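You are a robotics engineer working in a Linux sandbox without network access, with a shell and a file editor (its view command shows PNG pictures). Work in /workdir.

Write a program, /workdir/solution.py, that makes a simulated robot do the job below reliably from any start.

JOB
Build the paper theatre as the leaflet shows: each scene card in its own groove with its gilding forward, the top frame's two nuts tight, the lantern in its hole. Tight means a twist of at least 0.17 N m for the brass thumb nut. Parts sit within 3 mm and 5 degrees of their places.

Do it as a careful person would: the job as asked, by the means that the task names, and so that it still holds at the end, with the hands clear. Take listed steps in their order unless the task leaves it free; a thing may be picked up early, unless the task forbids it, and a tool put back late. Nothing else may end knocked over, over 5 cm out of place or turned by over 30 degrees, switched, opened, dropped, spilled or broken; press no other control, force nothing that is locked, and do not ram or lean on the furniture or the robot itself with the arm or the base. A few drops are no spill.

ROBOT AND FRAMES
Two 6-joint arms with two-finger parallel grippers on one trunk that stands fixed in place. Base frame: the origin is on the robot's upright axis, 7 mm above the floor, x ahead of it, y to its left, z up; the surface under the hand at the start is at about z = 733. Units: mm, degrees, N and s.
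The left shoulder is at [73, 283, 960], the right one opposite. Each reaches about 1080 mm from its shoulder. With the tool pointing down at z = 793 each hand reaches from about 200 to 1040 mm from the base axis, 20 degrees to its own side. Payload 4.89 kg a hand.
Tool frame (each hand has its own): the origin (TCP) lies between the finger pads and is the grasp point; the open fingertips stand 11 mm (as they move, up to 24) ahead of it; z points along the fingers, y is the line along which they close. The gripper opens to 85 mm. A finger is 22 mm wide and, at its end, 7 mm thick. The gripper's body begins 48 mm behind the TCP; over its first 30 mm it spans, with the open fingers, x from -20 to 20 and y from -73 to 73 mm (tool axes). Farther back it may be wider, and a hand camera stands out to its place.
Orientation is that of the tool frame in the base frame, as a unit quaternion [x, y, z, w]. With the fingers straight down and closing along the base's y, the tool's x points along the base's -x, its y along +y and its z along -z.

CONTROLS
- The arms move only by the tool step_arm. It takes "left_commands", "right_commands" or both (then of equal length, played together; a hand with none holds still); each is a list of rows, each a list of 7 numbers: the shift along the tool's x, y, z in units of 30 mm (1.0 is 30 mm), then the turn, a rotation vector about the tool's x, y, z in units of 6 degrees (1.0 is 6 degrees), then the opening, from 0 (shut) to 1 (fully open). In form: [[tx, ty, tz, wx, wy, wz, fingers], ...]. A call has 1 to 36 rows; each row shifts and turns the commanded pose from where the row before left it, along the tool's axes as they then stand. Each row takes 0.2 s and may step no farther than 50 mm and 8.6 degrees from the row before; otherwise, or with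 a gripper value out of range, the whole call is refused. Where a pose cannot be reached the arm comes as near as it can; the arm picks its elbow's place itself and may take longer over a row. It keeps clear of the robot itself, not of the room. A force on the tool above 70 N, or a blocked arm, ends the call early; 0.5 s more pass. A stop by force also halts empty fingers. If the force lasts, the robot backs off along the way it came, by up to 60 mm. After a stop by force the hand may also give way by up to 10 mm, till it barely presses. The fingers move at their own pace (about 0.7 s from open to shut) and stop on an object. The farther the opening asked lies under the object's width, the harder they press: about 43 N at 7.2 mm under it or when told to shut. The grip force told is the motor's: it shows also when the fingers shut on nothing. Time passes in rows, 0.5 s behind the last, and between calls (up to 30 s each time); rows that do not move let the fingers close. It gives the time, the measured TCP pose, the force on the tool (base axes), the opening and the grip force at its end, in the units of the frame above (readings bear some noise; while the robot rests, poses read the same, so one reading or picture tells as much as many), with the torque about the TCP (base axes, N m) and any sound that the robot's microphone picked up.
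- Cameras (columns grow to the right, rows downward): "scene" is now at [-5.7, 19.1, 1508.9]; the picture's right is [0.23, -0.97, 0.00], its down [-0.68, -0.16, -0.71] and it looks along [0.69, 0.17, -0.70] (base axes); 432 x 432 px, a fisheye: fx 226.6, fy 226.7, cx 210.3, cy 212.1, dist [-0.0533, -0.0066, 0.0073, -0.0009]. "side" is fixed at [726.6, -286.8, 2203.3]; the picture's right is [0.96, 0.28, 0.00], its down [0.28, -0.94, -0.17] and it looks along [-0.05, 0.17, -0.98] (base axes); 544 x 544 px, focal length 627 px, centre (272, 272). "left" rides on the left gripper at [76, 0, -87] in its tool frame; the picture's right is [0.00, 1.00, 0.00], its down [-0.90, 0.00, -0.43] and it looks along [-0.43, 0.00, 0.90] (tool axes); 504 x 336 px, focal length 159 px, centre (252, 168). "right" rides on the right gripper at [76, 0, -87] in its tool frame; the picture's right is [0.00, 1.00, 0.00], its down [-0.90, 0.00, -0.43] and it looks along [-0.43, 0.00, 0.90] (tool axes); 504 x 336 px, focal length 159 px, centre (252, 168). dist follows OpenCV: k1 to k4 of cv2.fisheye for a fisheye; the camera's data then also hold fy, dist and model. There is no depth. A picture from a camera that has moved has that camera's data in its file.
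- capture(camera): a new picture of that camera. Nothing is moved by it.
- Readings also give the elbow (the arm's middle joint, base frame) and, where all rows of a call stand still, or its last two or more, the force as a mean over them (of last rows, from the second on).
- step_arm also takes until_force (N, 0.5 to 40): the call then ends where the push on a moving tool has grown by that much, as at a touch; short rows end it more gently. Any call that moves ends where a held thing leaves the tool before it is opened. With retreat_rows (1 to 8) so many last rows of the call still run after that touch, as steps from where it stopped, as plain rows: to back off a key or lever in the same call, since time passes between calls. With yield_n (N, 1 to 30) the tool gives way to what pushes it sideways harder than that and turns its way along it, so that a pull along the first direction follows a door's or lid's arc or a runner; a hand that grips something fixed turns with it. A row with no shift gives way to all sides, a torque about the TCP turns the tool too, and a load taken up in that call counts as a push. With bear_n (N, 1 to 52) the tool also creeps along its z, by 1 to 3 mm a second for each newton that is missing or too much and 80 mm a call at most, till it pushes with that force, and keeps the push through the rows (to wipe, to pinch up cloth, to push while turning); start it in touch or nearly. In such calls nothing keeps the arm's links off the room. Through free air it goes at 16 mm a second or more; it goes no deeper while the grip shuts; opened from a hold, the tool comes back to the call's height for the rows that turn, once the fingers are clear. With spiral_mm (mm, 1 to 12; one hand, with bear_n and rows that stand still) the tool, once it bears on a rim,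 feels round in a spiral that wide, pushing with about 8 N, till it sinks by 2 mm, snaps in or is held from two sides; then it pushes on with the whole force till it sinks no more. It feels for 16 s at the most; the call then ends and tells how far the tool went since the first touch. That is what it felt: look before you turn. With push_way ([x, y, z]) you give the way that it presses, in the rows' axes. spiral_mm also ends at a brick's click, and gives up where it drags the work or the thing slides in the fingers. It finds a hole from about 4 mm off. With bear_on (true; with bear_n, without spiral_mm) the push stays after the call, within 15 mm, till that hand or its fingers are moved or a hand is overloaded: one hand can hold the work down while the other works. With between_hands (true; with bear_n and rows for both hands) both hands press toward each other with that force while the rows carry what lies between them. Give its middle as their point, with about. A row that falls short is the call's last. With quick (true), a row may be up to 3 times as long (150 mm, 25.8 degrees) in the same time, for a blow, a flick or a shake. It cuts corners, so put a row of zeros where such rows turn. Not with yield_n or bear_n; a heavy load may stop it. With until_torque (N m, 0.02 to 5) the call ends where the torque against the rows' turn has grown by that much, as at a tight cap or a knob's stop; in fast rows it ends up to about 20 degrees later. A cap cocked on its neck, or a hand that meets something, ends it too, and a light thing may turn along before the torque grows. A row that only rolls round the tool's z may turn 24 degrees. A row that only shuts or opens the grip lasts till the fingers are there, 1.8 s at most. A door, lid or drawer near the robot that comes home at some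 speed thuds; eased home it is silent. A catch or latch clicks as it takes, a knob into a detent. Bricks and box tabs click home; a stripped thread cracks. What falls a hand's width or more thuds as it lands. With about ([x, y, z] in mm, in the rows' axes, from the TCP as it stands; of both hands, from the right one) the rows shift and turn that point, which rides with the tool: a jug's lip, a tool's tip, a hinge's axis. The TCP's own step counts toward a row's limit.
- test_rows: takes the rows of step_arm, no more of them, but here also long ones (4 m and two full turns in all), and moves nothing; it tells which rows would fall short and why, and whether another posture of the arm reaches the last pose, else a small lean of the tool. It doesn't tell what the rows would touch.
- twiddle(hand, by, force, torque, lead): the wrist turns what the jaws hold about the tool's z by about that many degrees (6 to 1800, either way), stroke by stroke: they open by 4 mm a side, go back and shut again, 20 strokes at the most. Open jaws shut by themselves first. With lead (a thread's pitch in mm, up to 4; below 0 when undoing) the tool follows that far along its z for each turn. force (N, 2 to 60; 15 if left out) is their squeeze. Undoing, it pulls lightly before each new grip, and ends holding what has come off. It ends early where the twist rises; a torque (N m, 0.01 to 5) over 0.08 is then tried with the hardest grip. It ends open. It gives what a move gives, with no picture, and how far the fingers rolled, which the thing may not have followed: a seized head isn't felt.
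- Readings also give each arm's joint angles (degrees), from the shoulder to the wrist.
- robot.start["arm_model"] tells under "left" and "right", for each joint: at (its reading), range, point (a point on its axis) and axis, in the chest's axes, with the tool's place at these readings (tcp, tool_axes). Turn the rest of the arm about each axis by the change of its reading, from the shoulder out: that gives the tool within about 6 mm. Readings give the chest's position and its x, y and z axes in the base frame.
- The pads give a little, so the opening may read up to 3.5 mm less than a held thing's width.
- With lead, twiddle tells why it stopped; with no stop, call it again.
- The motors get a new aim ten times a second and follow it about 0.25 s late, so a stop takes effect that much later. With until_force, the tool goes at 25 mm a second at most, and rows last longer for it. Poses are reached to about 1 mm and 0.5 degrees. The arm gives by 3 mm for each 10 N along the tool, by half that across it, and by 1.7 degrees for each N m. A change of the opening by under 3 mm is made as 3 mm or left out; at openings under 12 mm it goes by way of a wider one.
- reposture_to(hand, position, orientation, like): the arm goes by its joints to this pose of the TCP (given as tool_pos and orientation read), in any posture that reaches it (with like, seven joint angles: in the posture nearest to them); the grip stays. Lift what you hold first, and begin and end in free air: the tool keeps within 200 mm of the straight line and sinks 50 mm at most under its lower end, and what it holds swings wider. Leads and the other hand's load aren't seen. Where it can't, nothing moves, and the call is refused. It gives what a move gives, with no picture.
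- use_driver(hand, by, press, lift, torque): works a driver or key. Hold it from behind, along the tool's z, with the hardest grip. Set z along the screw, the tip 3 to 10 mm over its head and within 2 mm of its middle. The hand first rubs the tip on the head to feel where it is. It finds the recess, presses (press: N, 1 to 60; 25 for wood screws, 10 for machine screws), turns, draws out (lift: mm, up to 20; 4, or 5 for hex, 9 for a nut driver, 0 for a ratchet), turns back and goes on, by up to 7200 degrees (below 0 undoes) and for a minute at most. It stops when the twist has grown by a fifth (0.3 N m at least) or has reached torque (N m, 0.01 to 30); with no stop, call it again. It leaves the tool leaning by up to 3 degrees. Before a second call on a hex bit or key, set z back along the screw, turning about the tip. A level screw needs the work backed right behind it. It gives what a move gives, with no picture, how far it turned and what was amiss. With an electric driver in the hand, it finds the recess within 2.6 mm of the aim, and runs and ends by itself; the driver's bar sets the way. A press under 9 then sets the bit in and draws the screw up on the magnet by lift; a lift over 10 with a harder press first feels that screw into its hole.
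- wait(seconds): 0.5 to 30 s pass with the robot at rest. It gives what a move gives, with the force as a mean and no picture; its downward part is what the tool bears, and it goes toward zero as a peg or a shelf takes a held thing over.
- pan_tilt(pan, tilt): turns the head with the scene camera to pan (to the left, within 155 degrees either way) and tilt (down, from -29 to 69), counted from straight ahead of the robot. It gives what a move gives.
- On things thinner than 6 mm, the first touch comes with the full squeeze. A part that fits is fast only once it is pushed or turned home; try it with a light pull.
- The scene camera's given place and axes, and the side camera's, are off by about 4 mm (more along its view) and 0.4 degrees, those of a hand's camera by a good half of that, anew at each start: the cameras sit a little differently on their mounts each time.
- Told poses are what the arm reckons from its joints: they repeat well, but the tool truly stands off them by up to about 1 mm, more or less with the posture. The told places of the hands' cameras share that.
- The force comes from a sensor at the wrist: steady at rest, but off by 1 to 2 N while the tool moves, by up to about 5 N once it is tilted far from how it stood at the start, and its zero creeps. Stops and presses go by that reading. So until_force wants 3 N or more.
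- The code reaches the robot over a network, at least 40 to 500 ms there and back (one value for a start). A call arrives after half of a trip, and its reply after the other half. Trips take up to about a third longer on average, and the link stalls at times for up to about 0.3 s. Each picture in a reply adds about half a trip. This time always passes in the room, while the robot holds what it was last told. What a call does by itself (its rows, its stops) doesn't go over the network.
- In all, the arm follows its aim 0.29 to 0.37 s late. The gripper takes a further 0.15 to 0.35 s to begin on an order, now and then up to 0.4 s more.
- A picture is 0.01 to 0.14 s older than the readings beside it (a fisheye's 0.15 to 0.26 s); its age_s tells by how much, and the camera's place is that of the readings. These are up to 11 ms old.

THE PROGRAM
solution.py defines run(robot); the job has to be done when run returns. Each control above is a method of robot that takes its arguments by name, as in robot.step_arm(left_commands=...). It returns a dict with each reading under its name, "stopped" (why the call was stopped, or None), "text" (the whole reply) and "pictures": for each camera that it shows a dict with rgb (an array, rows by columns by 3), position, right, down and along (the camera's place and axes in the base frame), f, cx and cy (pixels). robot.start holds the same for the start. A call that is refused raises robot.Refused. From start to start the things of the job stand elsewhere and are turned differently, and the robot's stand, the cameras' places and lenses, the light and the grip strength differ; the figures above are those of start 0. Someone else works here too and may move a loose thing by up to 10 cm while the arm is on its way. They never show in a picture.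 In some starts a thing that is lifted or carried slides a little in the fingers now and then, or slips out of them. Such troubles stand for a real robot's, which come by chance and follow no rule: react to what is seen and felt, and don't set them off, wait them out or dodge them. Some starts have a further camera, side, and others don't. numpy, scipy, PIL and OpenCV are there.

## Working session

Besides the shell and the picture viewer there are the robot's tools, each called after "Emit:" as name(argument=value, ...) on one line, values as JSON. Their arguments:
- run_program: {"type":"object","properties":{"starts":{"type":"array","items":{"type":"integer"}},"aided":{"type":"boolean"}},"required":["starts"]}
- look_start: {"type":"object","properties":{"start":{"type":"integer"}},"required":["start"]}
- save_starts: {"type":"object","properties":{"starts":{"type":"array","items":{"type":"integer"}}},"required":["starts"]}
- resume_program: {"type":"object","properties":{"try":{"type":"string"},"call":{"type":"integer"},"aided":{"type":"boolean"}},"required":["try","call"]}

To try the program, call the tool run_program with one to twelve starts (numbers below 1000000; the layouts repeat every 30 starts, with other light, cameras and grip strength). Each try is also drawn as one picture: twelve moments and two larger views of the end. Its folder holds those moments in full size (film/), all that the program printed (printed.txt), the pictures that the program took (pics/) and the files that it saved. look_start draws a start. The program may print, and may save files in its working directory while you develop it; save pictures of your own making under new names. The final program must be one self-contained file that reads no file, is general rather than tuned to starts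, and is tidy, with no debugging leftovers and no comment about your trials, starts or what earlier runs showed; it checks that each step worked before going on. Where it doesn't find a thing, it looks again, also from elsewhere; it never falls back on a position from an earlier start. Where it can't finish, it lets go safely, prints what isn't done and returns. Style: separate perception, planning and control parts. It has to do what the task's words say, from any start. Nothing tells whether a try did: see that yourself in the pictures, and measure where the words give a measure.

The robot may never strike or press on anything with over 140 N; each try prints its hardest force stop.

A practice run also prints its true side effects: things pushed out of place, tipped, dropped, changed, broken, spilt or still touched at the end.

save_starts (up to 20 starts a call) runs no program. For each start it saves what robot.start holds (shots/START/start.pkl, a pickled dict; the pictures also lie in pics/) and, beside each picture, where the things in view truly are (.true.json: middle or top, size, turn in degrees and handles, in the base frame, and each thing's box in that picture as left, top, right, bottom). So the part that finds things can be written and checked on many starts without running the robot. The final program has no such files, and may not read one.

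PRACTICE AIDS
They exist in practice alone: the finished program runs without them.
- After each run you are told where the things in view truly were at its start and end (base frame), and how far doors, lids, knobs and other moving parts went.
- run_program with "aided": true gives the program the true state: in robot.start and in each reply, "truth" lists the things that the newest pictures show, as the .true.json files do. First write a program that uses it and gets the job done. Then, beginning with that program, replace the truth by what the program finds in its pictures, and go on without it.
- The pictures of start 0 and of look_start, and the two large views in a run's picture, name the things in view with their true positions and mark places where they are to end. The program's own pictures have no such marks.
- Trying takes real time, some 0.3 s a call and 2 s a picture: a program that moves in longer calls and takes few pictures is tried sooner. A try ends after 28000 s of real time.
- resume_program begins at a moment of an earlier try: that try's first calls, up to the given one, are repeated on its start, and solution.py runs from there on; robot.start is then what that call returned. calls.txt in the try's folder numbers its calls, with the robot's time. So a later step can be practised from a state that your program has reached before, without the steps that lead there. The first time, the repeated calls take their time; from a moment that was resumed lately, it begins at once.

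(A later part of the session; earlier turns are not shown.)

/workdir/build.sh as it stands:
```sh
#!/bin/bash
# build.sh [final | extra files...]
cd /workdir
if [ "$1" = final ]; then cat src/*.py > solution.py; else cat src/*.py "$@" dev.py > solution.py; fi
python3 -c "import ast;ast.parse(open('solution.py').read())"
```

View /workdir/tmp/nut066.png

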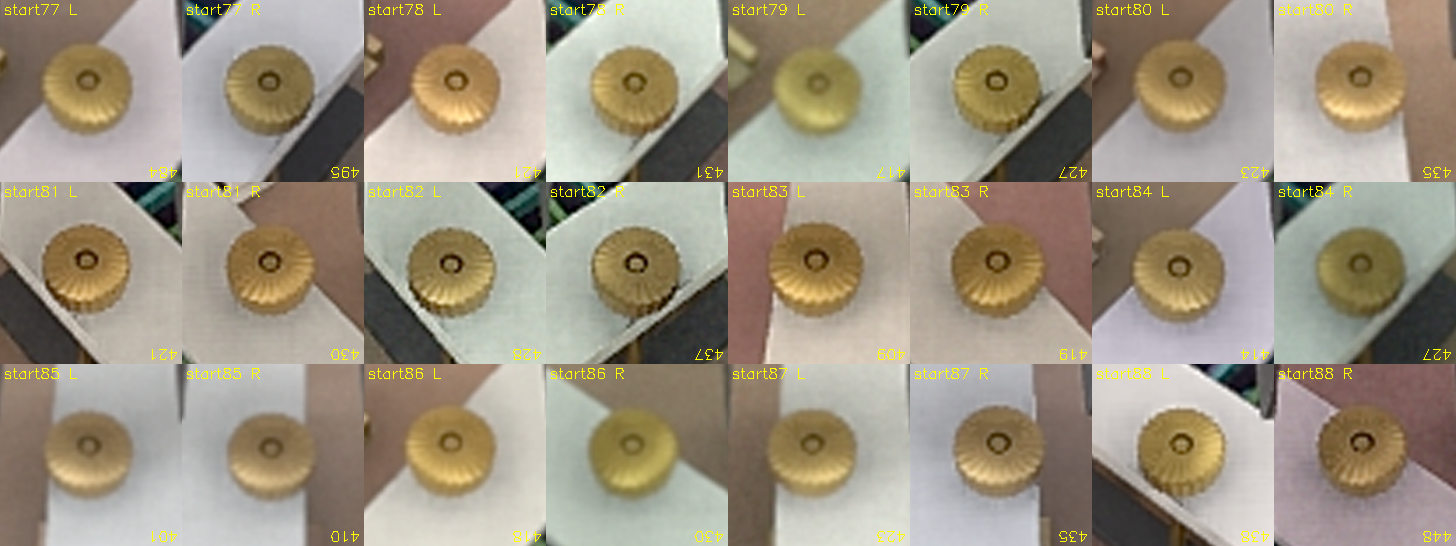

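View /workdir/tmp/nut064.png

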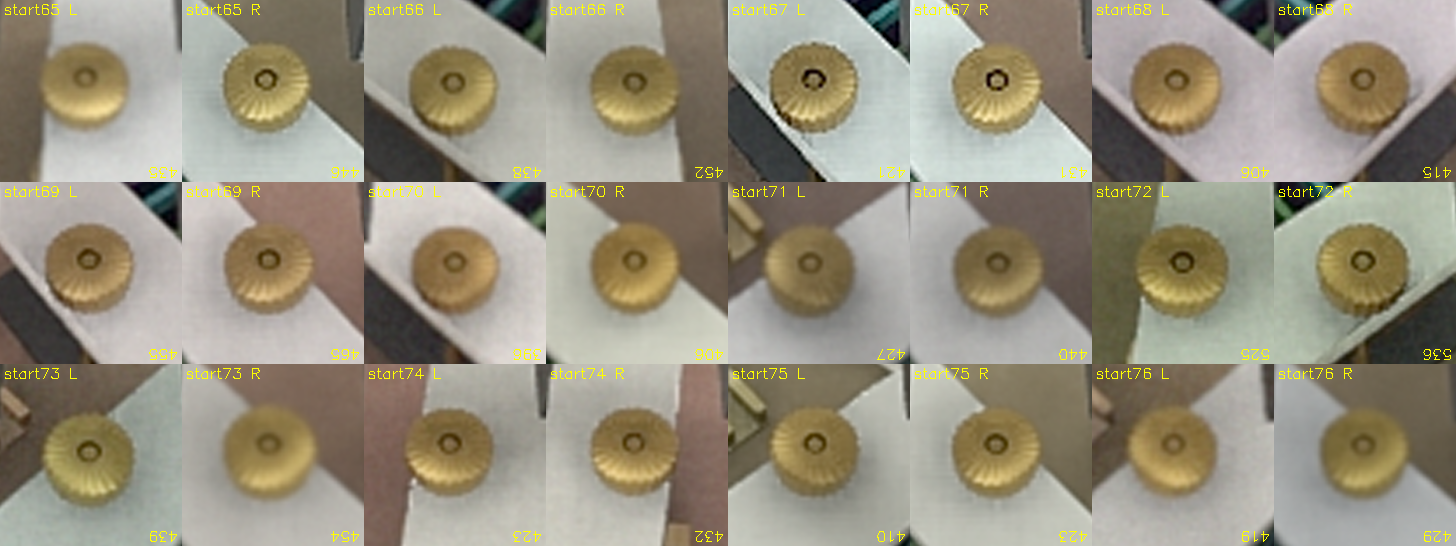

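```bash
cd /workdir && grep -n "" runs/066_start81/log.txt | sed -n '/lantern/,$p' | awk '/fit_lantern|== .*lantern/{f=1} f' | cut -c1-200 | head -120; tail -3 runs/066_start81/log.txt | cut -c1-200
```

```text
686:STATE 440 ('fit_lantern',)
687:PLAN lantern [ -58.98 -353.48   55.89    0.13    0.09   -0.06] right grasp [-4.27  0.    6.15] pick -4.97 put -0.0 lean 10.0 2.47
688:#441 t=1456.3 right step_arm n=5  p=[ 763.1 -215.7  914.6] w=34.8 F=[0.  0.7 0. ] M=[-0.06  0.01  0.01] G=0.0  
689:#442 t=1459.7 right step_arm n=12  p=[ 660.3 -474.3  864.5] w=34.5 F=[-1.2  0.4  0.8] M=[-0.03 -0.14  0.02] G=0.0  
690:   fit Lantern views=[443] x=[-0.28 -0.08 -0.05 -0.19  0.2   0.  ] sd=[0.53 0.27 0.65 0.41 0.45 0.1 ] sup=0.94 n=66
691:TAKE
692:#444 t=1461.6 right step_arm n=2  p=[ 661.6 -474.4  848. ] w=34.8 F=[-0.3  0.   0.7] M=[ 0.03 -0.01  0.02] G=0.0  
693:#445 t=1464.9 right step_arm n=12 {'until_force': 5} p=[ 661.  -474.1  819.7] w=34.5 F=[-0.7 -0.1  0.7] M=[ 0.07 -0.08  0.04] G=0.1  
694:#446 t=1467.4 right step_arm n=5  p=[ 661.1 -474.2  819.9] w=14.4 F=[-1.  -0.3  1.1] M=[ 0.09 -0.12  0.05] G=29.6  
695:#447 t=1470.0 right step_arm n=8  p=[ 661.1 -474.4  859.7] w=14.4 F=[ 0.2 -0.3  0. ] M=[0.09 0.06 0.02] G=29.2  
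696:#448 t=1472.4 right step_arm n=20  p=[ 628.6 -330.4  860. ] w=0.0 F=[-0.8  0.1  0.7] M=[ 0.03 -0.08 -0.01] G=23.6 stopped in row 7 (right hand): the held thing left the tool 
697:SLIPPED ('the part slipped out of the right hand',) ['travel:1555', 'move:1461', '_play2:2115', 'play:1450']
698:#449 t=1475.4 right step_arm n=5  p=[ 628.6 -330.4  859.8] w=84.9 F=[-1.5 -0.1  0.7] M=[ 0.05 -0.18  0.01] G=0.0  
699:#450 t=1477.8 right step_arm n=7  p=[ 613.2 -328.7  948.8] w=84.9 F=[-0.5  1.1 -0.1] M=[-0.12 -0.05  0.03] G=0.1  
700:#452 t=1480.0 right step_arm n=4  p=[ 655.8 -288.1  917.5] w=84.9 F=[-0.8  0.5  1.2] M=[-0.05 -0.06  0.01] G=0.0  
701:#454 t=1482.6 right step_arm n=6  p=[ 703.6 -382.4  908.1] w=84.9 F=[-1.1  0.6 -0.2] M=[-0.06 -0.13  0.02] G=0.0  
702:   spot Lantern [451, 453, 455]
703:   fallen Lantern [451, 453, 455] [ 612.19 -484.05  749.84] tilt 89 148; [ 612.18 -484.24  749.55] tilt 89 148; [ 612.18 -484.24  749.56] tilt 89 143;
704:#456 t=1495.8 right step_arm n=5  p=[ 703.6 -382.2  908.2] w=84.9 F=[-1.2  0.6 -0.2] M=[-0.07 -0.15  0.01] G=0.0  
705:#457 t=1497.9 right step_arm n=6  p=[ 592.3 -482.4  948.3] w=84.9 F=[-0.3  0.7 -0.2] M=[-0.07 -0.01  0.01] G=0.0  
706:#459 t=1500.3 right step_arm n=4  p=[ 636.  -440.5  918.2] w=84.9 F=[-0.8  0.2  0.4] M=[-0.01 -0.1   0.02] G=0.1  
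707:#461 t=1503.1 right step_arm n=6  p=[ 683.4 -535.8  908.2] w=84.9 F=[-0.5  0.7  0.3] M=[-0.08 -0.05  0.03] G=0.0  
708:   spot Lantern [458, 460, 462]
709:   fallen Lantern [458, 460, 462] [ 612.44 -484.15  748.37] tilt 88 157; [ 612.44 -484.14  748.37] tilt 88 157; [ 612.44 -484.15  748.35] tilt 88 157;
710:PLAN lantern-FALLEN [ -78.79 -358.81   -8.83  -11.37   87.68   11.97] NONE
711:PLAN lantern-FALLEN [ -78.79 -358.81   -8.83  -11.37   87.68   11.97] right grasp [-21.09   0.   -32.76] pick 10.02 put 69.91 lean 70.0 -3.71
712:PLAN lantern [-110.56  118.54  250.      0.      0.     69.91] left grasp [4.27 0.   6.15] pick -115.0 put -0.0 lean 10.0 1.51
713:PLAN lantern-FALLEN [ -78.79 -358.81   -8.83  -11.37   87.68   11.97] right grasp [-20.7   0.  -36.4] pick 10.02 put 69.91 lean 80.0 -4.71
714:PLAN lantern [-110.56  118.54  250.      0.      0.     69.91] left grasp [4.27 0.   6.15] pick -115.0 put -0.0 lean 10.0 1.94
715:PLAN lantern-FALLEN [ -78.79 -358.81   -8.83  -11.37   87.68   11.97] right grasp [-21.09   0.   -32.76] pick -169.98 put -110.09 lean 70.0 -5.1
716:PLAN lantern [-110.56  118.54  250.      0.      0.     69.91] left grasp [4.27 0.   6.15] pick -115.0 put -0.0 lean 10.0 1.51
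717:PLAN lantern-FALLEN [ -78.79 -358.81   -8.83  -11.37   87.68   11.97] right grasp [-20.7   0.  -36.4] pick -169.98 put -110.09 lean 80.0 -6.42
718:PLAN lantern [-110.56  118.54  250.      0.      0.     69.91] left grasp [4.27 0.   6.15] pick -115.0 put -0.0 lean 10.0 1.94
719:PLAN lantern-FALLEN [ -78.79 -358.81   -8.83  -11.37   87.68   11.97] NONE
720:PLAN lantern-FALLEN [ -78.79 -358.81   -8.83  -11.37   87.68   11.97] NONE
721:PLAN lantern-FALLEN [ -78.79 -358.81   -8.83  -11.37   87.68   11.97] NONE
722:PLAN lantern-FALLEN [ -78.79 -358.81   -8.83  -11.37   87.68   11.97] NONE
723:#463 t=1520.0 right step_arm n=5  p=[ 683.4 -535.7  908.3] w=15.9 F=[-0.3  0.6  0.3] M=[-0.05 -0.02  0.02] G=0.0  
724:#464 t=1523.0 right step_arm n=10  p=[ 625.5 -482.4  811.8] w=15.9 F=[-0.1  0.9  0.5] M=[-0.09 -0.03  0.05] G=0.1  
725:   fit Lantern views=[465, 458, 460, 462] x=[ 0.5   0.01 -0.05 -0.02  0.59  0.  ] sd=[0.76 0.21 0.14 0.31 1.17 0.1 ] sup=0.87 n=258
726:   fit Lantern views=[465] x=[ 0.    0.   -0.01 -0.01  0.01  0.  ] sd=[0.45 0.23 0.17 0.33 0.49 0.1 ] sup=0.95 n=69
727:TAKE
728:#466 t=1525.0 right step_arm n=2  p=[ 624.7 -481.8  805. ] w=15.9 F=[0.8 1.2 0.4] M=[-0.15  0.09  0.06] G=0.0  
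729:#467 t=1526.7 right step_arm n=4  p=[ 625.3 -482.2  805.8] w=15.9 F=[0.8 0.8 1. ] M=[-0.06  0.1   0.06] G=0.1  
730:#468 t=1528.5 right step_arm n=4  p=[ 624.6 -481.5  805.5] w=15.9 F=[0.3 1.3 0. ] M=[-0.15  0.04  0.05] G=0.2  
731:#469 t=1530.2 right step_arm n=4  p=[ 625.4 -482.1  805.4] w=15.9 F=[0.4 1.1 0.2] M=[-0.13  0.07  0.05] G=0.0  
732:#470 t=1532.0 right step_arm n=4  p=[ 624.2 -482.5  805.2] w=15.9 F=[0.7 1.  0.4] M=[-0.12  0.06  0.06] G=0.1  
733:#471 t=1533.7 right step_arm n=4  p=[ 625.1 -482.4  805.1] w=15.9 F=[ 0.1  0.9 -0.2] M=[-0.11  0.03  0.05] G=0.2  
734:#472 t=1537.8 right step_arm n=16 {'until_force': 5} p=[ 612.1 -484.   768.5] w=15.9 F=[0.8 0.7 0.6] M=[-0.08  0.09  0.06] G=0.1  
735:#473 t=1540.2 right step_arm n=5  p=[ 612.2 -484.   768.6] w=5.1 F=[0.6 0.5 0.6] M=[-0.07  0.06  0.05] G=27.6  
736:#474 t=1542.8 right step_arm n=8  p=[ 612.7 -484.4  808.4] w=5.1 F=[ 0.7  0.7 -0.8] M=[-0.08  0.13  0.  ] G=28.0  
737:#475 t=1548.2 right step_arm n=22  p=[646.1 -19.  977.2] w=5.1 F=[-0.6 -1.2  0.3] M=[ 0.02  0.01 -0.02] G=27.6  
738:   fit Lantern views=[476] x=[ 0.56 -0.01  0.24  0.02 -0.65  0.11] sd=[0.85 0.46 1.64 2.41 2.68 2.07] sup=0.60 n=18
739:   fit Lantern views=[476] x=[ 0.52 -0.01  0.4   0.04 -1.05  0.11] sd=[0.78 0.45 1.54 2.35 2.47 1.97] sup=0.63 n=19
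740:   fit Lantern views=[476] x=[-0.75 -0.02 -0.5   0.11 -0.72  0.14] sd=[0.84 0.46 1.6  2.41 2.64 2.07] sup=0.57 n=17
741:   fit Lantern views=[476] x=[-0.69 -0.02 -0.79  0.11 -1.04  0.1 ] sd=[0.71 0.45 1.38 2.35 2.3  1.98] sup=0.70 n=21
742:   fit Lantern views=[476] x=[ 2.7   0.01  2.04 -0.05  0.13  0.04] sd=[0.86 0.47 1.65 2.44 2.65 2.05] sup=0.57 n=17
743:   fit Lantern views=[476] x=[ 2.64  0.01  2.17 -0.05  0.2   0.07] sd=[0.8  0.46 1.57 2.4  2.35 1.92] sup=0.67 n=20
744:   fit Lantern views=[476] x=[ 0.56 -0.01  0.24  0.02 -0.65  0.11] sd=[0.85 0.46 1.64 2.41 2.68 2.07] sup=0.60 n=18
745:   fit Lantern views=[476] x=[ 0.52 -0.01  0.4   0.04 -1.05  0.11] sd=[0.78 0.45 1.54 2.35 2.47 1.97] sup=0.63 n=19
746:   fit Lantern views=[476] x=[-1.75 -0.02 -0.97  0.12 -0.76 -0.01] sd=[0.84 0.46 1.57 2.41 2.64 2.07] sup=0.67 n=20
747:   fit Lantern views=[476] x=[-1.78 -0.05 -1.28  0.22 -0.61  0.2 ] sd=[0.66 0.46 1.28 2.37 2.2  1.98] sup=0.70 n=21
748:   fit Lantern views=[476] x=[-2.85  0.04 -0.51 -0.3  -0.04  0.1 ] sd=[0.93 0.47 1.67 2.47 2.77 2.13] sup=0.26 n=8
749:   fit Lantern views=[476] x=[-3.27 -0.02 -0.92  0.05 -0.73  0.26] sd=[0.85 0.46 1.7  2.4  2.7  1.99] sup=0.55 n=17
750:   fit Lantern views=[476] x=[-0.51  0.04 -0.28 -0.37 -0.41  0.34] sd=[0.92 0.47 1.81 2.6  2.95 2.37] sup=0.15 n=5
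751:   fit Lantern views=[476] x=[-0.37  0.25 -0.91 -2.31 -0.85  2.32] sd=[0.74 0.44 1.4  2.35 2.35 1.98] sup=0.36 n=13
752:   fit Lantern views=[476] x=[ 0.34 -0.01  0.27  0.02 -0.67  0.09] sd=[0.86 0.46 1.67 2.5  2.73 1.96] sup=0.60 n=18
753:   fit Lantern views=[476] x=[ 0.24 -0.01  0.37  0.01 -0.63  0.18] sd=[0.79 0.46 1.6  2.46 2.58 1.88] sup=0.60 n=18
754:   fit Lantern views=[476] x=[ 0.82 -0.01  0.15  0.02 -0.24  0.1 ] sd=[0.83 0.46 1.54 2.31 2.61 2.17] sup=0.63 n=19
755:   fit Lantern views=[476] x=[ 0.89 -0.01  0.09  0.04 -0.55  0.13] sd=[0.71 0.45 1.36 2.26 2.28 2.07] sup=0.73 n=22
756:   fit Lantern views=[476] x=[ 0.23 -0.    0.41 -0.01 -0.73  0.1 ] sd=[0.87 0.46 1.69 2.58 2.78 1.86] sup=0.60 n=18
757:   fit Lantern views=[476] x=[ 0.27 -0.    0.16 -0.03 -1.37  0.19] sd=[0.7  0.45 1.3  2.53 1.99 1.73] sup=0.73 n=22
758:   fit Lantern views=[476] x=[ 1.07 -0.01  0.28  0.03  0.26  0.08] sd=[0.82 0.46 1.47 2.22 2.62 2.26] sup=0.70 n=21
759:   fit Lantern views=[476] x=[ 1.11 -0.01  0.02  0.03  0.71  0.08] sd=[0.64 0.45 1.18 2.17 2.24 2.15] sup=0.73 n=22
760:   fit Lantern views=[476] x=[-1.77 -0.02 -1.19  0.12 -1.54  0.1 ] sd=[0.83 0.46 1.54 2.49 2.49 1.98] sup=0.55 n=17
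761:   fit Lantern views=[476] x=[-1.72 -0.02 -1.71  0.14 -2.    0.06] sd=[0.63 0.46 1.2  2.43 1.98 1.89] sup=0.65 n=20
762:   fit Lantern views=[476] x=[-1.58 -0.02 -0.8   0.15 -0.4  -0.01] sd=[0.83 0.46 1.51 2.33 2.66 2.16] sup=0.77 n=23
763:   fit Lantern views=[476] x=[-1.53 -0.05 -0.76  0.23 -0.92  0.19] sd=[0.67 0.45 1.25 2.28 2.4  2.07] sup=0.80 n=24
764:   fit Lantern views=[476] x=[-1.75 -0.01 -0.71  0.04 -1.08  0.22] sd=[0.88 0.46 1.51 2.58 2.32 1.87] sup=0.42 n=13
765:   fit Lantern views=[476] x=[-1.98 -0.03 -0.51  0.18 -1.39  0.15] sd=[0.77 0.46 1.36 2.53 2.01 1.8 ] sup=0.52 n=16
766:   fit Lantern views=[476] x=[-1.16 -0.02 -0.93  0.14 -0.44  0.03] sd=[0.89 0.46 1.67 2.23 2.73 2.26] sup=0.70 n=21
767:   fit Lantern views=[476] x=[-1.19 -0.03 -0.29  0.19 -1.29  0.1 ] sd=[0.67 0.45 1.25 2.17 2.33 2.12] sup=0.87 n=26
768:   fit Lantern views=[476] x=[-3.14  0.01 -0.67 -0.18  0.35  0.35] sd=[0.97 0.47 1.64 2.55 2.65 2.03] sup=0.29 n=9
769:   fit Lantern views=[476] x=[-3.62 -0.03 -0.32  0.19  0.57 -0.02] sd=[0.81 0.46 1.5  2.49 2.35 1.95] sup=0.52 n=16
770:   fit Lantern views=[476] x=[-2.56 -0.02 -0.85  0.22 -0.47 -0.12] sd=[0.97 0.47 1.75 2.36 2.93 2.21] sup=0.35 n=11
771:   fit Lantern views=[476] x=[-3.09 -0.01 -1.21  0.08 -0.64 -0.03] sd=[0.86 0.46 1.72 2.3  2.61 2.14] sup=0.48 n=15
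772:   fit Lantern views=[476] x=[-3.05 -0.   -1.04  0.01 -0.21  0.  ] sd=[0.98 0.47 1.58 2.63 2.38 1.94] sup=0.28 n=9
773:   fit Lantern views=[476] x=[-3.81 -0.03 -0.95  0.19  1.75 -0.02] sd=[0.73 0.46 1.35 2.59 1.8  1.77] sup=0.65 n=20
774:   fit Lantern views=[476] x=[-2.38 -0.02 -0.74  0.19 -0.85 -0.07] sd=[0.97 0.47 1.75 2.24 2.92 2.3 ] sup=0.42 n=13
775:   fit Lantern views=[476] x=[-2.47 -0.04 -1.01  0.29 -1.37 -0.03] sd=[0.89 0.46 1.71 2.18 2.62 2.22] sup=0.55 n=17
776:INHAND Lantern 476 [ 0.2  -8.49  0.09] 
777:#477 t=1551.2 left step_arm n=5  p=[ 432.4  521.2 1062. ] w=33.9 F=[ 0.4 -0.8  0. ] M=[ 0.16 -0.02 -0.02] G=0.0  
778:#478 t=1555.8 left step_arm n=18  p=[ 656.7    2.4 1060.9] w=33.9 F=[ 0.1 -0.3 -0.1] M=[ 0.07 -0.05 -0.02] G=0.2  
779:   fit Lantern views=[476, 479] x=[-0.15 -0.44 -0.61  0.55  0.66  0.05] sd=[0.32 0.36 0.25 0.41 0.63 1.99] sup=0.68 n=49
780:   fit Lantern views=[476, 479] x=[-1.68 -0.05  0.14  0.15  0.1   0.07] sd=[0.42 0.33 0.2  0.4  0.85 1.99] sup=0.58 n=53
781:#480 t=1558.0 left step_arm n=3  p=[ 656.8    2.8 1044.2] w=33.9 F=[ 0.6 -0.6  0.2] M=[ 0.12  0.02 -0.04] G=0.0  
782:#481 t=1561.3 left step_arm n=12 {'until_force': 5} p=[ 656.8    2.8 1015.5] w=33.9 F=[ 0.8 -0.3  0.7] M=[ 0.08  0.06 -0.03] G=0.0  
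783:#482 t=1563.9 left step_arm n=5  p=[ 656.7    2.9 1015.7] w=14.4 F=[ 0.6 -0.2  0.8] M=[ 0.1   0.07 -0.02] G=30.0  
784:#483 t=1566.3 right step_arm n=5  p=[646.1 -19.3 977.2] w=20.1 F=[ 0.3 -0.5  0.9] M=[-0.05  0.06  0.05] G=0.0  
785:#484 t=1569.0 right step_arm n=9  p=[621.8 -70.  997.5] w=20.1 F=[-0.6 -0.4  0.8] M=[-0.04  0.01 -0.09] G=0.1  
786:#485 t=1573.2 right step_arm n=16  p=[ 426.9 -519.  1055.8] w=20.1 F=[-0.4  0.9  0.3] M=[-0.1  -0.04  0.  ] G=0.2  
787:#486 t=1578.5 left step_arm n=22  p=[ 680.5 -104.1  853.9] w=14.4 F=[ 0.7 -0.6  0.7] M=[ 0.15  0.06 -0.01] G=29.8  
788:   fit Lantern views=[487] x=[-0.    0.   -0.88 -0.31 -1.04 -0.  ] sd=[0.3  0.   0.63 0.36 0.61 0.  ] sup=0.97 n=60
789:   fit Lantern views=[487] x=[ 0.    0.05 -0.84 -0.25 -1.06 -0.  ] sd=[0.29 0.2  0.51 0.37 0.39 0.3 ] sup=0.97 n=59
790:   fit Lantern views=[487] x=[-0.03  0.   -4.77 -0.31 -1.07 -0.  ] sd=[0.3  0.   0.63 0.36 0.61 0.  ] sup=0.97 n=60
791:   fit Lantern views=[487] x=[-0.03  0.05 -4.77 -0.24 -1.07 -0.  ] sd=[0.29 0.2  0.5  0.37 0.39 0.3 ] sup=0.97 n=59
792:INHAND Lantern 487 [-0.25 -1.06 -0.  ] 
793:   fit Group views=[487] x=[ 0.91  0.51  0.57 -0.01  0.    0.14] sd=[0.29 0.19 0.29 0.05 0.05 0.21] sup=0.77 n=63
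794:#488 t=1581.1 left step_arm n=5  p=[684.  -78.7 844.3] w=14.4 F=[ 0.6 -0.3  0.5] M=[0.09 0.03 0.  ] G=30.2  
795:   fit Lantern views=[489] x=[-0.01  0.   -0.68 -0.4  -1.26 -0.  ] sd=[0.3  0.   0.64 0.36 0.61 0.  ] sup=0.92 n=56
796:   fit Lantern views=[489] x=[-0.01  0.04 -0.72 -0.33 -1.23 -0.  ] sd=[0.29 0.2  0.51 0.37 0.39 0.3 ] sup=0.95 n=58
797:   fit Lantern views=[489] x=[-0.04  0.   -4.57 -0.41 -1.28 -0.  ] sd=[0.3  0.   0.64 0.36 0.61 0.  ] sup=0.92 n=56
798:   fit Lantern views=[489] x=[-0.04  0.04 -4.64 -0.33 -1.24 -0.  ] sd=[0.29 0.2  0.51 0.37 0.39 0.3 ] sup=0.93 n=57
799:INHAND Lantern 489 [-0.33 -1.23 -0.  ] 
800:   fit Group views=[489] x=[ 0.04  0.07  0.37 -0.    0.   -0.04] sd=[0.3  0.22 0.17 0.05 0.05 0.21] sup=0.85 n=66
801:LINEUP [684.25 -78.8  824.47]
802:#490 t=1583.5 left step_arm n=4  p=[684.1 -78.6 840.3] w=14.4 F=[ 0.7 -0.4  0.7] M=[0.12 0.05 0.  ] G=29.6  
803:#491 t=1585.2 left step_arm n=4  p=[684.  -80.  840.4] w=14.4 F=[ 0.3 -0.7  0.6] M=[ 0.16 -0.01  0.01] G=29.7  
804:#492 t=1587.0 left step_arm n=4  p=[684.8 -78.3 840.1] w=14.4 F=[ 0.3 -0.6  0.7] M=[0.15 0.01 0.  ] G=29.7  
805:#493 t=1588.8 left step_arm n=4  p=[684.2 -79.3 840. ] w=14.4 F=[-0.1 -0.3  0.3] M=[ 0.1  -0.07 -0.01] G=30.1  
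SEATED lantern [-0.58  0.38  0.55  0.1   0.07 -0.  ]
#503 t=1612.2 left step_arm n=20  p=[ 428.3  518.7 1059. ] w=27.6 F=[ 0.  -0.2  0.1] M=[ 0.09 -0.07  0.  ] G=0.1  
cpu 64.35
```

```bash
cd /workdir && ./build.sh final && wc solution.py && grep -n "open(\|pickle\|truth\|print(" solution.py; md5sum solution.py
```

```text
 1986 11778 95307 solution.py
1978:            print(f"Stopped at {title}: {trouble}.")
1979:            print(f"Not done: {', '.join(title for title, *_ in steps[done:])}.")
1982:        print("The theatre is built.")
1986:        print(f"The hands could not be cleared: {trouble}.")
2af1273c8bf1826ca360ad590be860c3  solution.py
```

Emit:
run_program(starts=[89,90,91,92,93,94,95,96,97,98,99,100])

```text
start 89: the program ran to its end; ended at 1348 s after 448 calls; force stops 0; side effects: none; picture: runs/067_start89/film.png
truly, at the start (base frame, mm): grooved wall middle [786.0, 111.0, 785.0], turned -178.0 degrees; grooved wall middle [761.0, -360.0, 785.0], turned -178.0 degrees; sky scene card middle [712.0, -361.0, 780.0], turned -88.0 degrees; hill scene card middle [698.0, 109.0, 780.0], turned -88.0 degrees; town scene card middle [619.0, 106.0, 780.0], turned -88.0 degrees; forest scene card middle [673.0, -362.0, 780.0], turned -88.0 degrees; fence scene card middle [737.0, 110.0, 780.0], turned -88.0 degrees; curtain scene card middle [635.0, -364.0, 780.0], turned -88.0 degrees; arch scene card middle [657.0, 107.0, 780.0], turned -88.0 degrees; top frame middle [960.0, -451.0, 736.0], turned -145.0 degrees; toy street lantern middle [707.0, -481.0, 770.0], turned -88.0 degrees; brass thumb nut middle [764.0, 236.0, 739.0], turned 0.0 degrees; brass thumb nut middle [578.0, 63.0, 739.0], turned -48.0 degrees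; theatre plinth middle [756.0, -125.0, 796.0], turned -88.0 degrees
truly, at the end (base frame, mm): grooved wall middle [770.0, -54.0, 790.0], turned -88.0 degrees; grooved wall middle [774.0, -193.0, 790.0], turned 92.0 degrees; sky scene card middle [819.0, -123.0, 793.0], turned -88.0 degrees; hill scene card middle [803.0, -123.0, 793.0], turned -88.0 degrees; town scene card middle [787.0, -123.0, 793.0], turned -88.0 degrees; forest scene card middle [771.0, -124.0, 793.0], turned -88.0 degrees; fence scene card middle [755.0, -125.0, 793.0], turned -88.0 degrees; curtain scene card middle [740.0, -124.0, 793.0], turned -88.0 degrees; arch scene card middle [723.0, -125.0, 793.0], turned -88.0 degrees; top frame middle [772.0, -123.0, 842.0], turned 92.0 degrees; toy street lantern middle [683.0, -85.0, 776.0], turned -88.0 degrees; brass thumb nut middle [768.0, -35.0, 854.0], turned -35.0 degrees; brass thumb nut middle [774.0, -211.0, 853.0], turned -90.0 degrees
The theatre is built.

start 90: the program ran to its end; ended at 1620 s after 591 calls; force stops 0; side effects: none; picture: runs/067_start90/film.png
truly, at the start (base frame, mm): grooved wall middle [695.0, 148.0, 786.0], turned -175.0 degrees; grooved wall middle [693.0, -324.0, 786.0], turned -175.0 degrees; sky scene card middle [644.0, -328.0, 781.0], turned -85.0 degrees; hill scene card middle [607.0, 140.0, 781.0], turned -85.0 degrees; town scene card middle [527.0, 134.0, 781.0], turned -85.0 degrees; forest scene card middle [605.0, -331.0, 781.0], turned -85.0 degrees; fence scene card middle [646.0, 144.0, 781.0], turned -85.0 degrees; curtain scene card middle [566.0, -334.0, 781.0], turned -85.0 degrees; arch scene card middle [566.0, 137.0, 781.0], turned -85.0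 degrees; top frame middle [816.0, -374.0, 738.0], turned -96.0 degrees; toy street lantern middle [645.0, -448.0, 772.0], turned -85.0 degrees; brass thumb nut middle [752.0, 199.0, 740.0], turned 108.0 degrees; brass thumb nut middle [654.0, 334.0, 740.0], turned 66.0 degrees; theatre plinth middle [676.0, -90.0, 797.0], turned -85.0 degrees
truly, at the end (base frame, mm): grooved wall middle [687.0, -19.0, 791.0], turned -86.0 degrees; grooved wall middle [697.0, -157.0, 791.0], turned 94.0 degrees; sky scene card middle [739.0, -84.0, 794.0], turned -86.0 degrees; hill scene card middle [723.0, -86.0, 794.0], turned -86.0 degrees; town scene card middle [707.0, -87.0, 794.0], turned -86.0 degrees; forest scene card middle [692.0, -87.0, 794.0], turned -86.0 degrees; fence scene card middle [676.0, -89.0, 794.0], turned -86.0 degrees; curtain scene card middle [660.0, -91.0, 794.0], turned -86.0 degrees; arch scene card middle [644.0, -92.0, 794.0], turned -86.0 degrees; top frame middle [692.0, -88.0, 844.0], turned 94.0 degrees; toy street lantern middle [602.0, -53.0, 778.0], turned -85.0 degrees; brass thumb nut middle [698.0, -176.0, 855.0], turned -78.0 degrees; brass thumb nut middle [685.0, 0.0, 855.0], turned 26.0 degrees
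The theatre is built.

start 91: the program ran to its end; ended at 1335 s after 469 calls; force stops 0; side effects: none; picture: runs/067_start91/film.png
truly, at the start (base frame, mm): grooved wall middle [729.0, 330.0, 784.0], turned -176.0 degrees; grooved wall middle [722.0, -142.0, 784.0], turned -176.0 degrees; sky scene card middle [673.0, -146.0, 779.0], turned -86.0 degrees; hill scene card middle [641.0, 323.0, 779.0], turned -86.0 degrees; town scene card middle [561.0, 318.0, 779.0], turned -86.0 degrees; forest scene card middle [634.0, -148.0, 779.0], turned -86.0 degrees; fence scene card middle [680.0, 326.0, 779.0], turned -86.0 degrees; curtain scene card middle [595.0, -151.0, 779.0], turned -86.0 degrees; arch scene card middle [600.0, 320.0, 779.0], turned -86.0 degrees; top frame middle [829.0, -150.0, 736.0], turned -86.0 degrees; toy street lantern middle [673.0, -266.0, 770.0], turned -86.0 degrees; brass thumb nut middle [616.0, 447.0, 738.0], turned -164.0 degrees; brass thumb nut middle [530.0, 419.0, 738.0], turned 72.0 degrees; theatre plinth middle [707.0, 93.0, 795.0], turned -86.0 degrees
truly, at the end (base frame, mm): grooved wall middle [718.0, 162.0, 789.0], turned -86.0 degrees; grooved wall middle [729.0, 24.0, 789.0], turned 94.0 degrees; sky scene card middle [771.0, 96.0, 792.0], turned -86.0 degrees; hill scene card middle [755.0, 94.0, 792.0], turned -86.0 degrees; town scene card middle [739.0, 95.0, 792.0], turned -86.0 degrees; forest scene card middle [723.0, 93.0, 792.0], turned -86.0 degrees; fence scene card middle [708.0, 91.0, 792.0], turned -86.0 degrees; curtain scene card middle [692.0, 90.0, 792.0], turned -86.0 degrees; arch scene card middle [675.0, 90.0, 792.0], turned -86.0 degrees; top frame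 middle [723.0, 94.0, 841.0], turned 94.0 degrees; toy street lantern middle [633.0, 129.0, 776.0], turned -86.0 degrees; brass thumb nut middle [730.0, 6.0, 853.0], turned 147.0 degrees; brass thumb nut middle [717.0, 181.0, 853.0], turned 75.0 degrees
The theatre is built.

start 92: the program ran to its end; ended at 1368 s after 447 calls; force stops 0; side effects: none; picture: runs/067_start92/film.png
truly, at the start (base frame, mm): grooved wall middle [740.0, 140.0, 787.0], turned -176.0 degrees; grooved wall middle [731.0, -331.0, 787.0], turned -176.0 degrees; sky scene card middle [682.0, -334.0, 782.0], turned -86.0 degrees; hill scene card middle [653.0, 135.0, 782.0], turned -86.0 degrees; town scene card middle [573.0, 130.0, 782.0], turned -86.0 degrees; forest scene card middle [643.0, -337.0, 782.0], turned -86.0 degrees; fence scene card middle [691.0, 137.0, 782.0], turned -86.0 degrees; curtain scene card middle [604.0, -339.0, 782.0], turned -86.0 degrees; arch scene card middle [612.0, 132.0, 782.0], turned -86.0 degrees; top frame middle [871.0, -354.0, 738.0], turned -63.0 degrees; toy street lantern middle [680.0, -455.0, 772.0], turned -86.0 degrees; brass thumb nut middle [583.0, -76.0, 741.0], turned -114.0 degrees; brass thumb nut middle [531.0, 218.0, 741.0], turned 111.0 degrees; theatre plinth middle [718.0, -97.0, 798.0], turned -86.0 degrees
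truly, at the end (base frame, mm): grooved wall middle [729.0, -26.0, 792.0], turned -86.0 degrees; grooved wall middle [737.0, -164.0, 792.0], turned 93.0 degrees; sky scene card middle [781.0, -93.0, 795.0], turned -87.0 degrees; hill scene card middle [765.0, -92.0, 795.0], turned -87.0 degrees; town scene card middle [749.0, -94.0, 795.0], turned -87.0 degrees; forest scene card middle [733.0, -95.0, 795.0], turned -86.0 degrees; fence scene card middle [717.0, -96.0, 795.0], turned -86.0 degrees; curtain scene card middle [701.0, -97.0, 795.0], turned -86.0 degrees; arch scene card middle [685.0, -98.0, 795.0], turned -86.0 degrees; top frame middle [733.0, -95.0, 844.0], turned -86.0 degrees; toy street lantern middle [643.0, -59.0, 778.0], turned -86.0 degrees; brass thumb nut middle [738.0, -183.0, 855.0], turned -168.0 degrees; brass thumb nut middle [727.0, -7.0, 856.0], turned 118.0 degrees
The theatre is built.

start 93: the program ran to its end; ended at 1457 s after 513 calls; force stops 0; side effects: none; picture: runs/067_start93/film.png
truly, at the start (base frame, mm): grooved wall middle [701.0, 197.0, 786.0], turned 179.0 degrees; grooved wall middle [650.0, -272.0, 786.0], turned 179.0 degrees; sky scene card middle [600.0, -271.0, 781.0], turned -91.0 degrees; hill scene card middle [613.0, 199.0, 781.0], turned -91.0 degrees; town scene card middle [533.0, 201.0, 781.0], turned -91.0 degrees; forest scene card middle [562.0, -270.0, 781.0], turned -91.0 degrees; fence scene card middle [652.0, 198.0, 781.0], turned -91.0 degrees; curtain scene card middle [523.0, -269.0, 781.0], turned -91.0 degrees; arch scene card middle [572.0, 200.0, 781.0], turned -91.0 degrees; top frame middle [751.0, -280.0, 737.0], turned -85.0 degrees; toy street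 lantern middle [589.0, -391.0, 771.0], turned -91.0 degrees; brass thumb nut middle [655.0, 314.0, 740.0], turned -162.0 degrees; brass thumb nut middle [529.0, 346.0, 740.0], turned -61.0 degrees; theatre plinth middle [657.0, -37.0, 797.0], turned -91.0 degrees
truly, at the end (base frame, mm): grooved wall middle [675.0, 32.0, 791.0], turned -91.0 degrees; grooved wall middle [672.0, -107.0, 791.0], turned 89.0 degrees; sky scene card middle [721.0, -40.0, 794.0], turned -92.0 degrees; hill scene card middle [705.0, -39.0, 794.0], turned -92.0 degrees; town scene card middle [689.0, -38.0, 794.0], turned -92.0 degrees; forest scene card middle [673.0, -39.0, 794.0], turned -92.0 degrees; fence scene card middle [658.0, -37.0, 794.0], turned -92.0 degrees; curtain scene card middle [642.0, -37.0, 794.0], turned -92.0 degrees; arch scene card middle [626.0, -36.0, 794.0], turned -92.0 degrees; top frame middle [674.0, -37.0, 843.0], turned -92.0 degrees; toy street lantern middle [588.0, 6.0, 777.0], turned -91.0 degrees; brass thumb nut middle [671.0, -126.0, 854.0], turned 117.0 degrees; brass thumb nut middle [676.0, 50.0, 855.0], turned -102.0 degrees
The theatre is built.

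start 94: the program ran to its end; ended at 1470 s after 478 calls; force stops 0; side effects: none; picture: runs/067_start94/film.png
truly, at the start (base frame, mm): grooved wall middle [662.0, 205.0, 795.0], turned -175.0 degrees; grooved wall middle [663.0, -267.0, 795.0], turned -175.0 degrees; sky scene card middle [614.0, -271.0, 790.0], turned -85.0 degrees; hill scene card middle [574.0, 197.0, 790.0], turned -85.0 degrees; town scene card middle [495.0, 190.0, 790.0], turned -85.0 degrees; forest scene card middle [575.0, -275.0, 790.0], turned -85.0 degrees; fence scene card middle [613.0, 200.0, 790.0], turned -85.0 degrees; curtain scene card middle [536.0, -278.0, 790.0], turned -85.0 degrees; arch scene card middle [533.0, 194.0, 790.0], turned -85.0 degrees; top frame middle [760.0, -252.0, 746.0], turned -91.0 degrees; toy street lantern middle [615.0, -392.0, 780.0], turned -85.0 degrees; brass thumb nut middle [606.0, 462.0, 749.0], turned -169.0 degrees; brass thumb nut middle [784.0, 69.0, 749.0], turned 166.0 degrees; theatre plinth middle [644.0, -33.0, 806.0], turned -85.0 degrees; leaflet middle [989.0, -56.0, 874.0], turned -98.0 degrees
truly, at the end (base frame, mm): grooved wall middle [654.0, 38.0, 800.0], turned -85.0 degrees; grooved wall middle [666.0, -100.0, 800.0], turned 95.0 degrees; sky scene card middle [708.0, -28.0, 803.0], turned -85.0 degrees; hill scene card middle [692.0, -29.0, 803.0], turned -85.0 degrees; town scene card middle [676.0, -29.0, 803.0], turned -85.0 degrees; forest scene card middle [660.0, -32.0, 803.0], turned -85.0 degrees; fence scene card middle [644.0, -33.0, 803.0], turned -85.0 degrees; curtain scene card middle [628.0, -33.0, 803.0], turned -85.0 degrees; arch scene card middle [612.0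, -36.0, 803.0], turned -85.0 degrees; top frame middle [659.0, -31.0, 852.0], turned -85.0 degrees; toy street lantern middle [570.0, 3.0, 786.0], turned -84.0 degrees; brass thumb nut middle [652.0, 56.0, 864.0], turned 156.0 degrees; brass thumb nut middle [667.0, -119.0, 864.0], turned -101.0 degrees
The theatre is built.

start 95: the program ran to its end; ended at 1470 s after 489 calls; force stops 0; side effects: none; picture: runs/067_start95/film.png
truly, at the start (base frame, mm): grooved wall middle [754.0, 261.0, 799.0], turned 178.0 degrees; grooved wall middle [700.0, -208.0, 799.0], turned 178.0 degrees; sky scene card middle [651.0, -206.0, 794.0], turned -92.0 degrees; hill scene card middle [666.0, 263.0, 794.0], turned -92.0 degrees; town scene card middle [586.0, 266.0, 794.0], turned -92.0 degrees; forest scene card middle [612.0, -205.0, 794.0], turned -92.0 degrees; fence scene card middle [705.0, 262.0, 794.0], turned -92.0 degrees; curtain scene card middle [573.0, -204.0, 794.0], turned -92.0 degrees; arch scene card middle [625.0, 265.0, 794.0], turned -92.0 degrees; top frame middle [863.0, -287.0, 750.0], turned -177.0 degrees; toy street lantern middle [638.0, -326.0, 784.0], turned -92.0 degrees; brass thumb nut middle [841.0, 194.0, 753.0], turned -136.0 degrees; brass thumb nut middle [690.0, 384.0, 753.0], turned 143.0 degrees; theatre plinth middle [709.0, 27.0, 810.0], turned -92.0 degrees
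truly, at the end (base frame, mm): grooved wall middle [728.0, 95.0, 804.0], turned -92.0 degrees; grooved wall middle [724.0, -43.0, 804.0], turned 88.0 degrees; sky scene card middle [773.0, 24.0, 807.0], turned -92.0 degrees; hill scene card middle [757.0, 25.0, 807.0], turned -92.0 degrees; town scene card middle [741.0, 25.0, 807.0], turned -92.0 degrees; forest scene card middle [725.0, 25.0, 807.0], turned -92.0 degrees; fence scene card middle [709.0, 26.0, 807.0], turned -92.0 degrees; curtain scene card middle [694.0, 26.0, 807.0], turned -92.0 degrees; arch scene card middle [678.0, 27.0, 807.0], turned -92.0 degrees; top frame middle [726.0, 26.0, 856.0], turned -92.0 degrees; toy street lantern middle [640.0, 70.0, 790.0], turned -92.0 degrees; brass thumb nut middle [723.0, -62.0, 868.0], turned -145.0 degrees; brass thumb nut middle [728.0, 114.0, 868.0], turned 102.0 degrees
The theatre is built.

start 96: the program ran to its end; ended at 1362 s after 474 calls; force stops 0; side effects: none; picture: runs/067_start96/film.png
truly, at the start (base frame, mm): grooved wall middle [607.0, 175.0, 801.0], turned -175.0 degrees; grooved wall middle [608.0, -297.0, 801.0], turned -175.0 degrees; sky scene card middle [559.0, -301.0, 796.0], turned -85.0 degrees; hill scene card middle [519.0, 167.0, 796.0], turned -85.0 degrees; town scene card middle [440.0, 160.0, 796.0], turned -85.0 degrees; forest scene card middle [520.0, -305.0, 796.0], turned -85.0 degrees; fence scene card middle [558.0, 170.0, 796.0], turned -85.0 degrees; curtain scene card middle [482.0, -308.0, 796.0], turned -85.0 degrees; arch scene card middle [478.0, 163.0, 796.0], turned -85.0 degrees; top frame middle [722.0, -293.0, 752.0], turned -76.0 degrees; toy street lantern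 middle [561.0, -422.0, 787.0], turned -85.0 degrees; brass thumb nut middle [625.0, 350.0, 755.0], turned -24.0 degrees; brass thumb nut middle [756.0, -9.0, 755.0], turned -42.0 degrees; theatre plinth middle [590.0, -63.0, 812.0], turned -85.0 degrees; leaflet middle [923.0, -11.0, 881.0], turned -78.0 degrees
truly, at the end (base frame, mm): grooved wall middle [600.0, 8.0, 806.0], turned -85.0 degrees; grooved wall middle [611.0, -129.0, 806.0], turned 95.0 degrees; sky scene card middle [653.0, -56.0, 809.0], turned -85.0 degrees; hill scene card middle [637.0, -57.0, 809.0], turned -85.0 degrees; town scene card middle [621.0, -60.0, 809.0], turned -85.0 degrees; forest scene card middle [605.0, -61.0, 809.0], turned -85.0 degrees; fence scene card middle [589.0, -61.0, 809.0], turned -85.0 degrees; curtain scene card middle [573.0, -63.0, 809.0], turned -85.0 degrees; arch scene card middle [557.0, -65.0, 809.0], turned -85.0 degrees; top frame middle [605.0, -61.0, 858.0], turned -85.0 degrees; toy street lantern middle [515.0, -26.0, 792.0], turned 35.0 degrees; brass thumb nut middle [598.0, 27.0, 870.0], turned -66.0 degrees; brass thumb nut middle [613.0, -149.0, 870.0], turned -35.0 degrees
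The theatre is built.

start 97: the program ran to its end; ended at 1443 s after 483 calls; force stops 0; side effects: none; picture: runs/067_start97/film.png
truly, at the start (base frame, mm): grooved wall middle [647.0, 45.0, 802.0], turned 175.0 degrees; grooved wall middle [567.0, -420.0, 802.0], turned 175.0 degrees; sky scene card middle [518.0, -416.0, 797.0], turned -95.0 degrees; hill scene card middle [559.0, 52.0, 797.0], turned -95.0 degrees; town scene card middle [480.0, 59.0, 797.0], turned -95.0 degrees; forest scene card middle [479.0, -412.0, 797.0], turned -95.0 degrees; fence scene card middle [598.0, 49.0, 797.0], turned -95.0 degrees; curtain scene card middle [440.0, -409.0, 797.0], turned -95.0 degrees; arch scene card middle [518.0, 56.0, 797.0], turned -95.0 degrees; top frame middle [718.0, -534.0, 753.0], turned 6.0 degrees; toy street lantern middle [499.0, -534.0, 787.0], turned -95.0 degrees; brass thumb nut middle [700.0, 185.0, 756.0], turned -77.0 degrees; brass thumb nut middle [457.0, -148.0, 756.0], turned 158.0 degrees; theatre plinth middle [589.0, -186.0, 813.0], turned -95.0 degrees; leaflet middle [859.0, -179.0, 882.0], turned -75.0 degrees
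truly, at the end (base frame, mm): grooved wall middle [612.0, -118.0, 807.0], turned -95.0 degrees; grooved wall middle [600.0, -256.0, 807.0], turned 85.0 degrees; sky scene card middle [653.0, -192.0, 810.0], turned -95.0 degrees; hill scene card middle [637.0, -190.0, 810.0], turned -95.0 degrees; town scene card middle [621.0, -188.0, 810.0], turned -95.0 degrees; forest scene card middle [605.0, -186.0, 810.0], turned -95.0 degrees; fence scene card middle [590.0, -185.0, 810.0], turned -95.0 degrees; curtain scene card middle [574.0, -183.0, 810.0], turned -95.0 degrees; arch scene card middle [558.0, -182.0, 810.0], turned -95.0 degrees; top frame middle [605.0, -187.0, 859.0], turned 85.0 degrees; toy street lantern middle [522.0, -138.0, 793.0], turned 175.0 degrees; brass thumb nut middle [613.0, -99.0, 871.0], turned -118.0 degrees; brass thumb nut middle [598.0, -275.0, 871.0], turned 135.0 degrees
The theatre is built.

start 98: the program ran to its end; ended at 1328 s after 456 calls; force stops 0; side effects: none; picture: runs/067_start98/film.png
truly, at the start (base frame, mm): grooved wall middle [687.0, 118.0, 788.0], turned -179.0 degrees; grooved wall middle [655.0, -352.0, 788.0], turned -179.0 degrees; sky scene card middle [606.0, -353.0, 783.0], turned -89.0 degrees; hill scene card middle [599.0, 117.0, 783.0], turned -89.0 degrees; town scene card middle [519.0, 115.0, 783.0], turned -89.0 degrees; forest scene card middle [567.0, -354.0, 783.0], turned -89.0 degrees; fence scene card middle [638.0, 117.0, 783.0], turned -89.0 degrees; curtain scene card middle [528.0, -355.0, 783.0], turned -89.0 degrees; arch scene card middle [558.0, 116.0, 783.0], turned -89.0 degrees; top frame middle [754.0, -424.0, 740.0], turned -87.0 degrees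; toy street lantern middle [599.0, -473.0, 774.0], turned -89.0 degrees; brass thumb nut middle [468.0, 171.0, 742.0], turned 84.0 degrees; brass thumb nut middle [547.0, 233.0, 742.0], turned 7.0 degrees; theatre plinth middle [653.0, -117.0, 799.0], turned -89.0 degrees; leaflet middle [926.0, -11.0, 868.0], turned -72.0 degrees
truly, at the end (base frame, mm): grooved wall middle [668.0, -46.0, 794.0], turned -89.0 degrees; grooved wall middle [670.0, -187.0, 793.0], turned 91.0 degrees; sky scene card middle [717.0, -118.0, 796.0], turned -89.0 degrees; hill scene card middle [701.0, -117.0, 796.0], turned -89.0 degrees; town scene card middle [685.0, -117.0, 796.0], turned -89.0 degrees; forest scene card middle [669.0, -118.0, 796.0], turned -89.0 degrees; fence scene card middle [653.0, -116.0, 796.0], turned -89.0 degrees; curtain scene card middle [637.0, -118.0, 796.0], turned -89.0 degrees; arch scene card middle [621.0, -118.0, 796.0], turned -89.0 degrees; top frame middle [669.0, -118.0, 846.0], turned -90.0 degrees; toy street lantern middle [581.0, -77.0, 780.0], turned -103.0 degrees; brass thumb nut middle [670.0, -205.0, 857.0], turned 87.0 degrees; brass thumb nut middle [668.0, -29.0, 858.0], turned 129.0 degrees
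The theatre is built.

start 99: the program ran to its end; ended at 1338 s after 470 calls; force stops 0; side effects: none; picture: runs/067_start99/film.png
truly, at the start (base frame, mm): grooved wall middle [679.0, 25.0, 801.0], turned 174.0 degrees; grooved wall middle [588.0, -438.0, 801.0], turned 174.0 degrees; sky scene card middle [539.0, -432.0, 796.0], turned -96.0 degrees; hill scene card middle [592.0, 35.0, 796.0], turned -96.0 degrees; town scene card middle [512.0, 44.0, 796.0], turned -96.0 degrees; forest scene card middle [500.0, -428.0, 796.0], turned -96.0 degrees; fence scene card middle [630.0, 31.0, 796.0], turned -96.0 degrees; curtain scene card middle [462.0, -424.0, 796.0], turned -96.0 degrees; arch scene card middle [551.0, 39.0, 796.0], turned -96.0 degrees; top frame middle [727.0, -499.0, 753.0], turned -80.0 degrees; toy street lantern middle [517.0, -550.0, 787.0], turned -96.0 degrees; brass thumb nut middle [726.0, 33.0, 755.0], turned 94.0 degrees; brass thumb nut middle [475.0, -94.0, 755.0], turned -32.0 degrees; theatre plinth middle [615.0, -204.0, 812.0], turned -96.0 degrees
truly, at the end (base frame, mm): grooved wall middle [640.0, -137.0, 806.0], turned -96.0 degrees; grooved wall middle [624.0, -274.0, 806.0], turned 84.0 degrees; sky scene card middle [679.0, -212.0, 809.0], turned -96.0 degrees; hill scene card middle [663.0, -210.0, 809.0], turned -96.0 degrees; town scene card middle [648.0, -207.0, 809.0], turned -96.0 degrees; forest scene card middle [632.0, -206.0, 809.0], turned -96.0 degrees; fence scene card middle [616.0, -205.0, 809.0], turned -96.0 degrees; curtain scene card middle [600.0, -202.0, 809.0], turned -96.0 degrees; arch scene card middle [584.0, -201.0, 809.0], turned -96.0 degrees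; top frame middle [632.0, -205.0, 858.0], turned 83.0 degrees; toy street lantern middle [550.0, -155.0, 793.0], turned 174.0 degrees; brass thumb nut middle [641.0, -118.0, 870.0], turned 56.0 degrees; brass thumb nut middle [622.0, -293.0, 870.0], turned -82.0 degrees
The theatre is built.

start 100: the program ran to its end; ended at 1511 s after 475 calls; force stops 0; side effects: none; picture: runs/067_start100/film.png
truly, at the start (base frame, mm): grooved wall middle [730.0, 274.0, 783.0], turned -179.0 degrees; grooved wall middle [698.0, -197.0, 783.0], turned -179.0 degrees; sky scene card middle [649.0, -197.0, 778.0], turned -89.0 degrees; hill scene card middle [642.0, 273.0, 778.0], turned -89.0 degrees; town scene card middle [562.0, 271.0, 778.0], turned -89.0 degrees; forest scene card middle [610.0, -198.0, 778.0], turned -89.0 degrees; fence scene card middle [681.0, 273.0, 778.0], turned -89.0 degrees; curtain scene card middle [571.0, -199.0, 778.0], turned -89.0 degrees; arch scene card middle [601.0, 272.0, 778.0], turned -89.0 degrees; top frame middle [839.0, -238.0, 735.0], turned -98.0 degrees; toy street lantern middle [642.0, -318.0, 769.0], turned -89.0 degrees; brass thumb nut middle [679.0, 490.0, 737.0], turned -120.0 degrees; brass thumb nut middle [823.0, 287.0, 737.0], turned 25.0 degrees; theatre plinth middle [696.0, 38.0, 794.0], turned -89.0 degrees
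truly, at the end (base frame, mm): grooved wall middle [712.0, 107.0, 788.0], turned -89.0 degrees; grooved wall middle [714.0, -31.0, 788.0], turned 91.0 degrees; sky scene card middle [761.0, 38.0, 791.0], turned -89.0 degrees; hill scene card middle [745.0, 39.0, 791.0], turned -89.0 degrees; town scene card middle [729.0, 38.0, 791.0], turned -89.0 degrees; forest scene card middle [713.0, 38.0, 791.0], turned -89.0 degrees; fence scene card middle [697.0, 38.0, 791.0], turned -89.0 degrees; curtain scene card middle [681.0, 38.0, 791.0], turned -89.0 degrees; arch scene card middle [666.0, 37.0, 791.0], turned -89.0 degrees; top frame middle [713.0, 38.0, 841.0], turned 91.0 degrees; toy street lantern middle [625.0, 78.0, 775.0], turned -89.0 degrees; brass thumb nut middle [711.0, 126.0, 852.0], turned -153.0 degrees; brass thumb nut middle [714.0, -50.0, 852.0], turned 3.0 degrees
The theatre is built.
```

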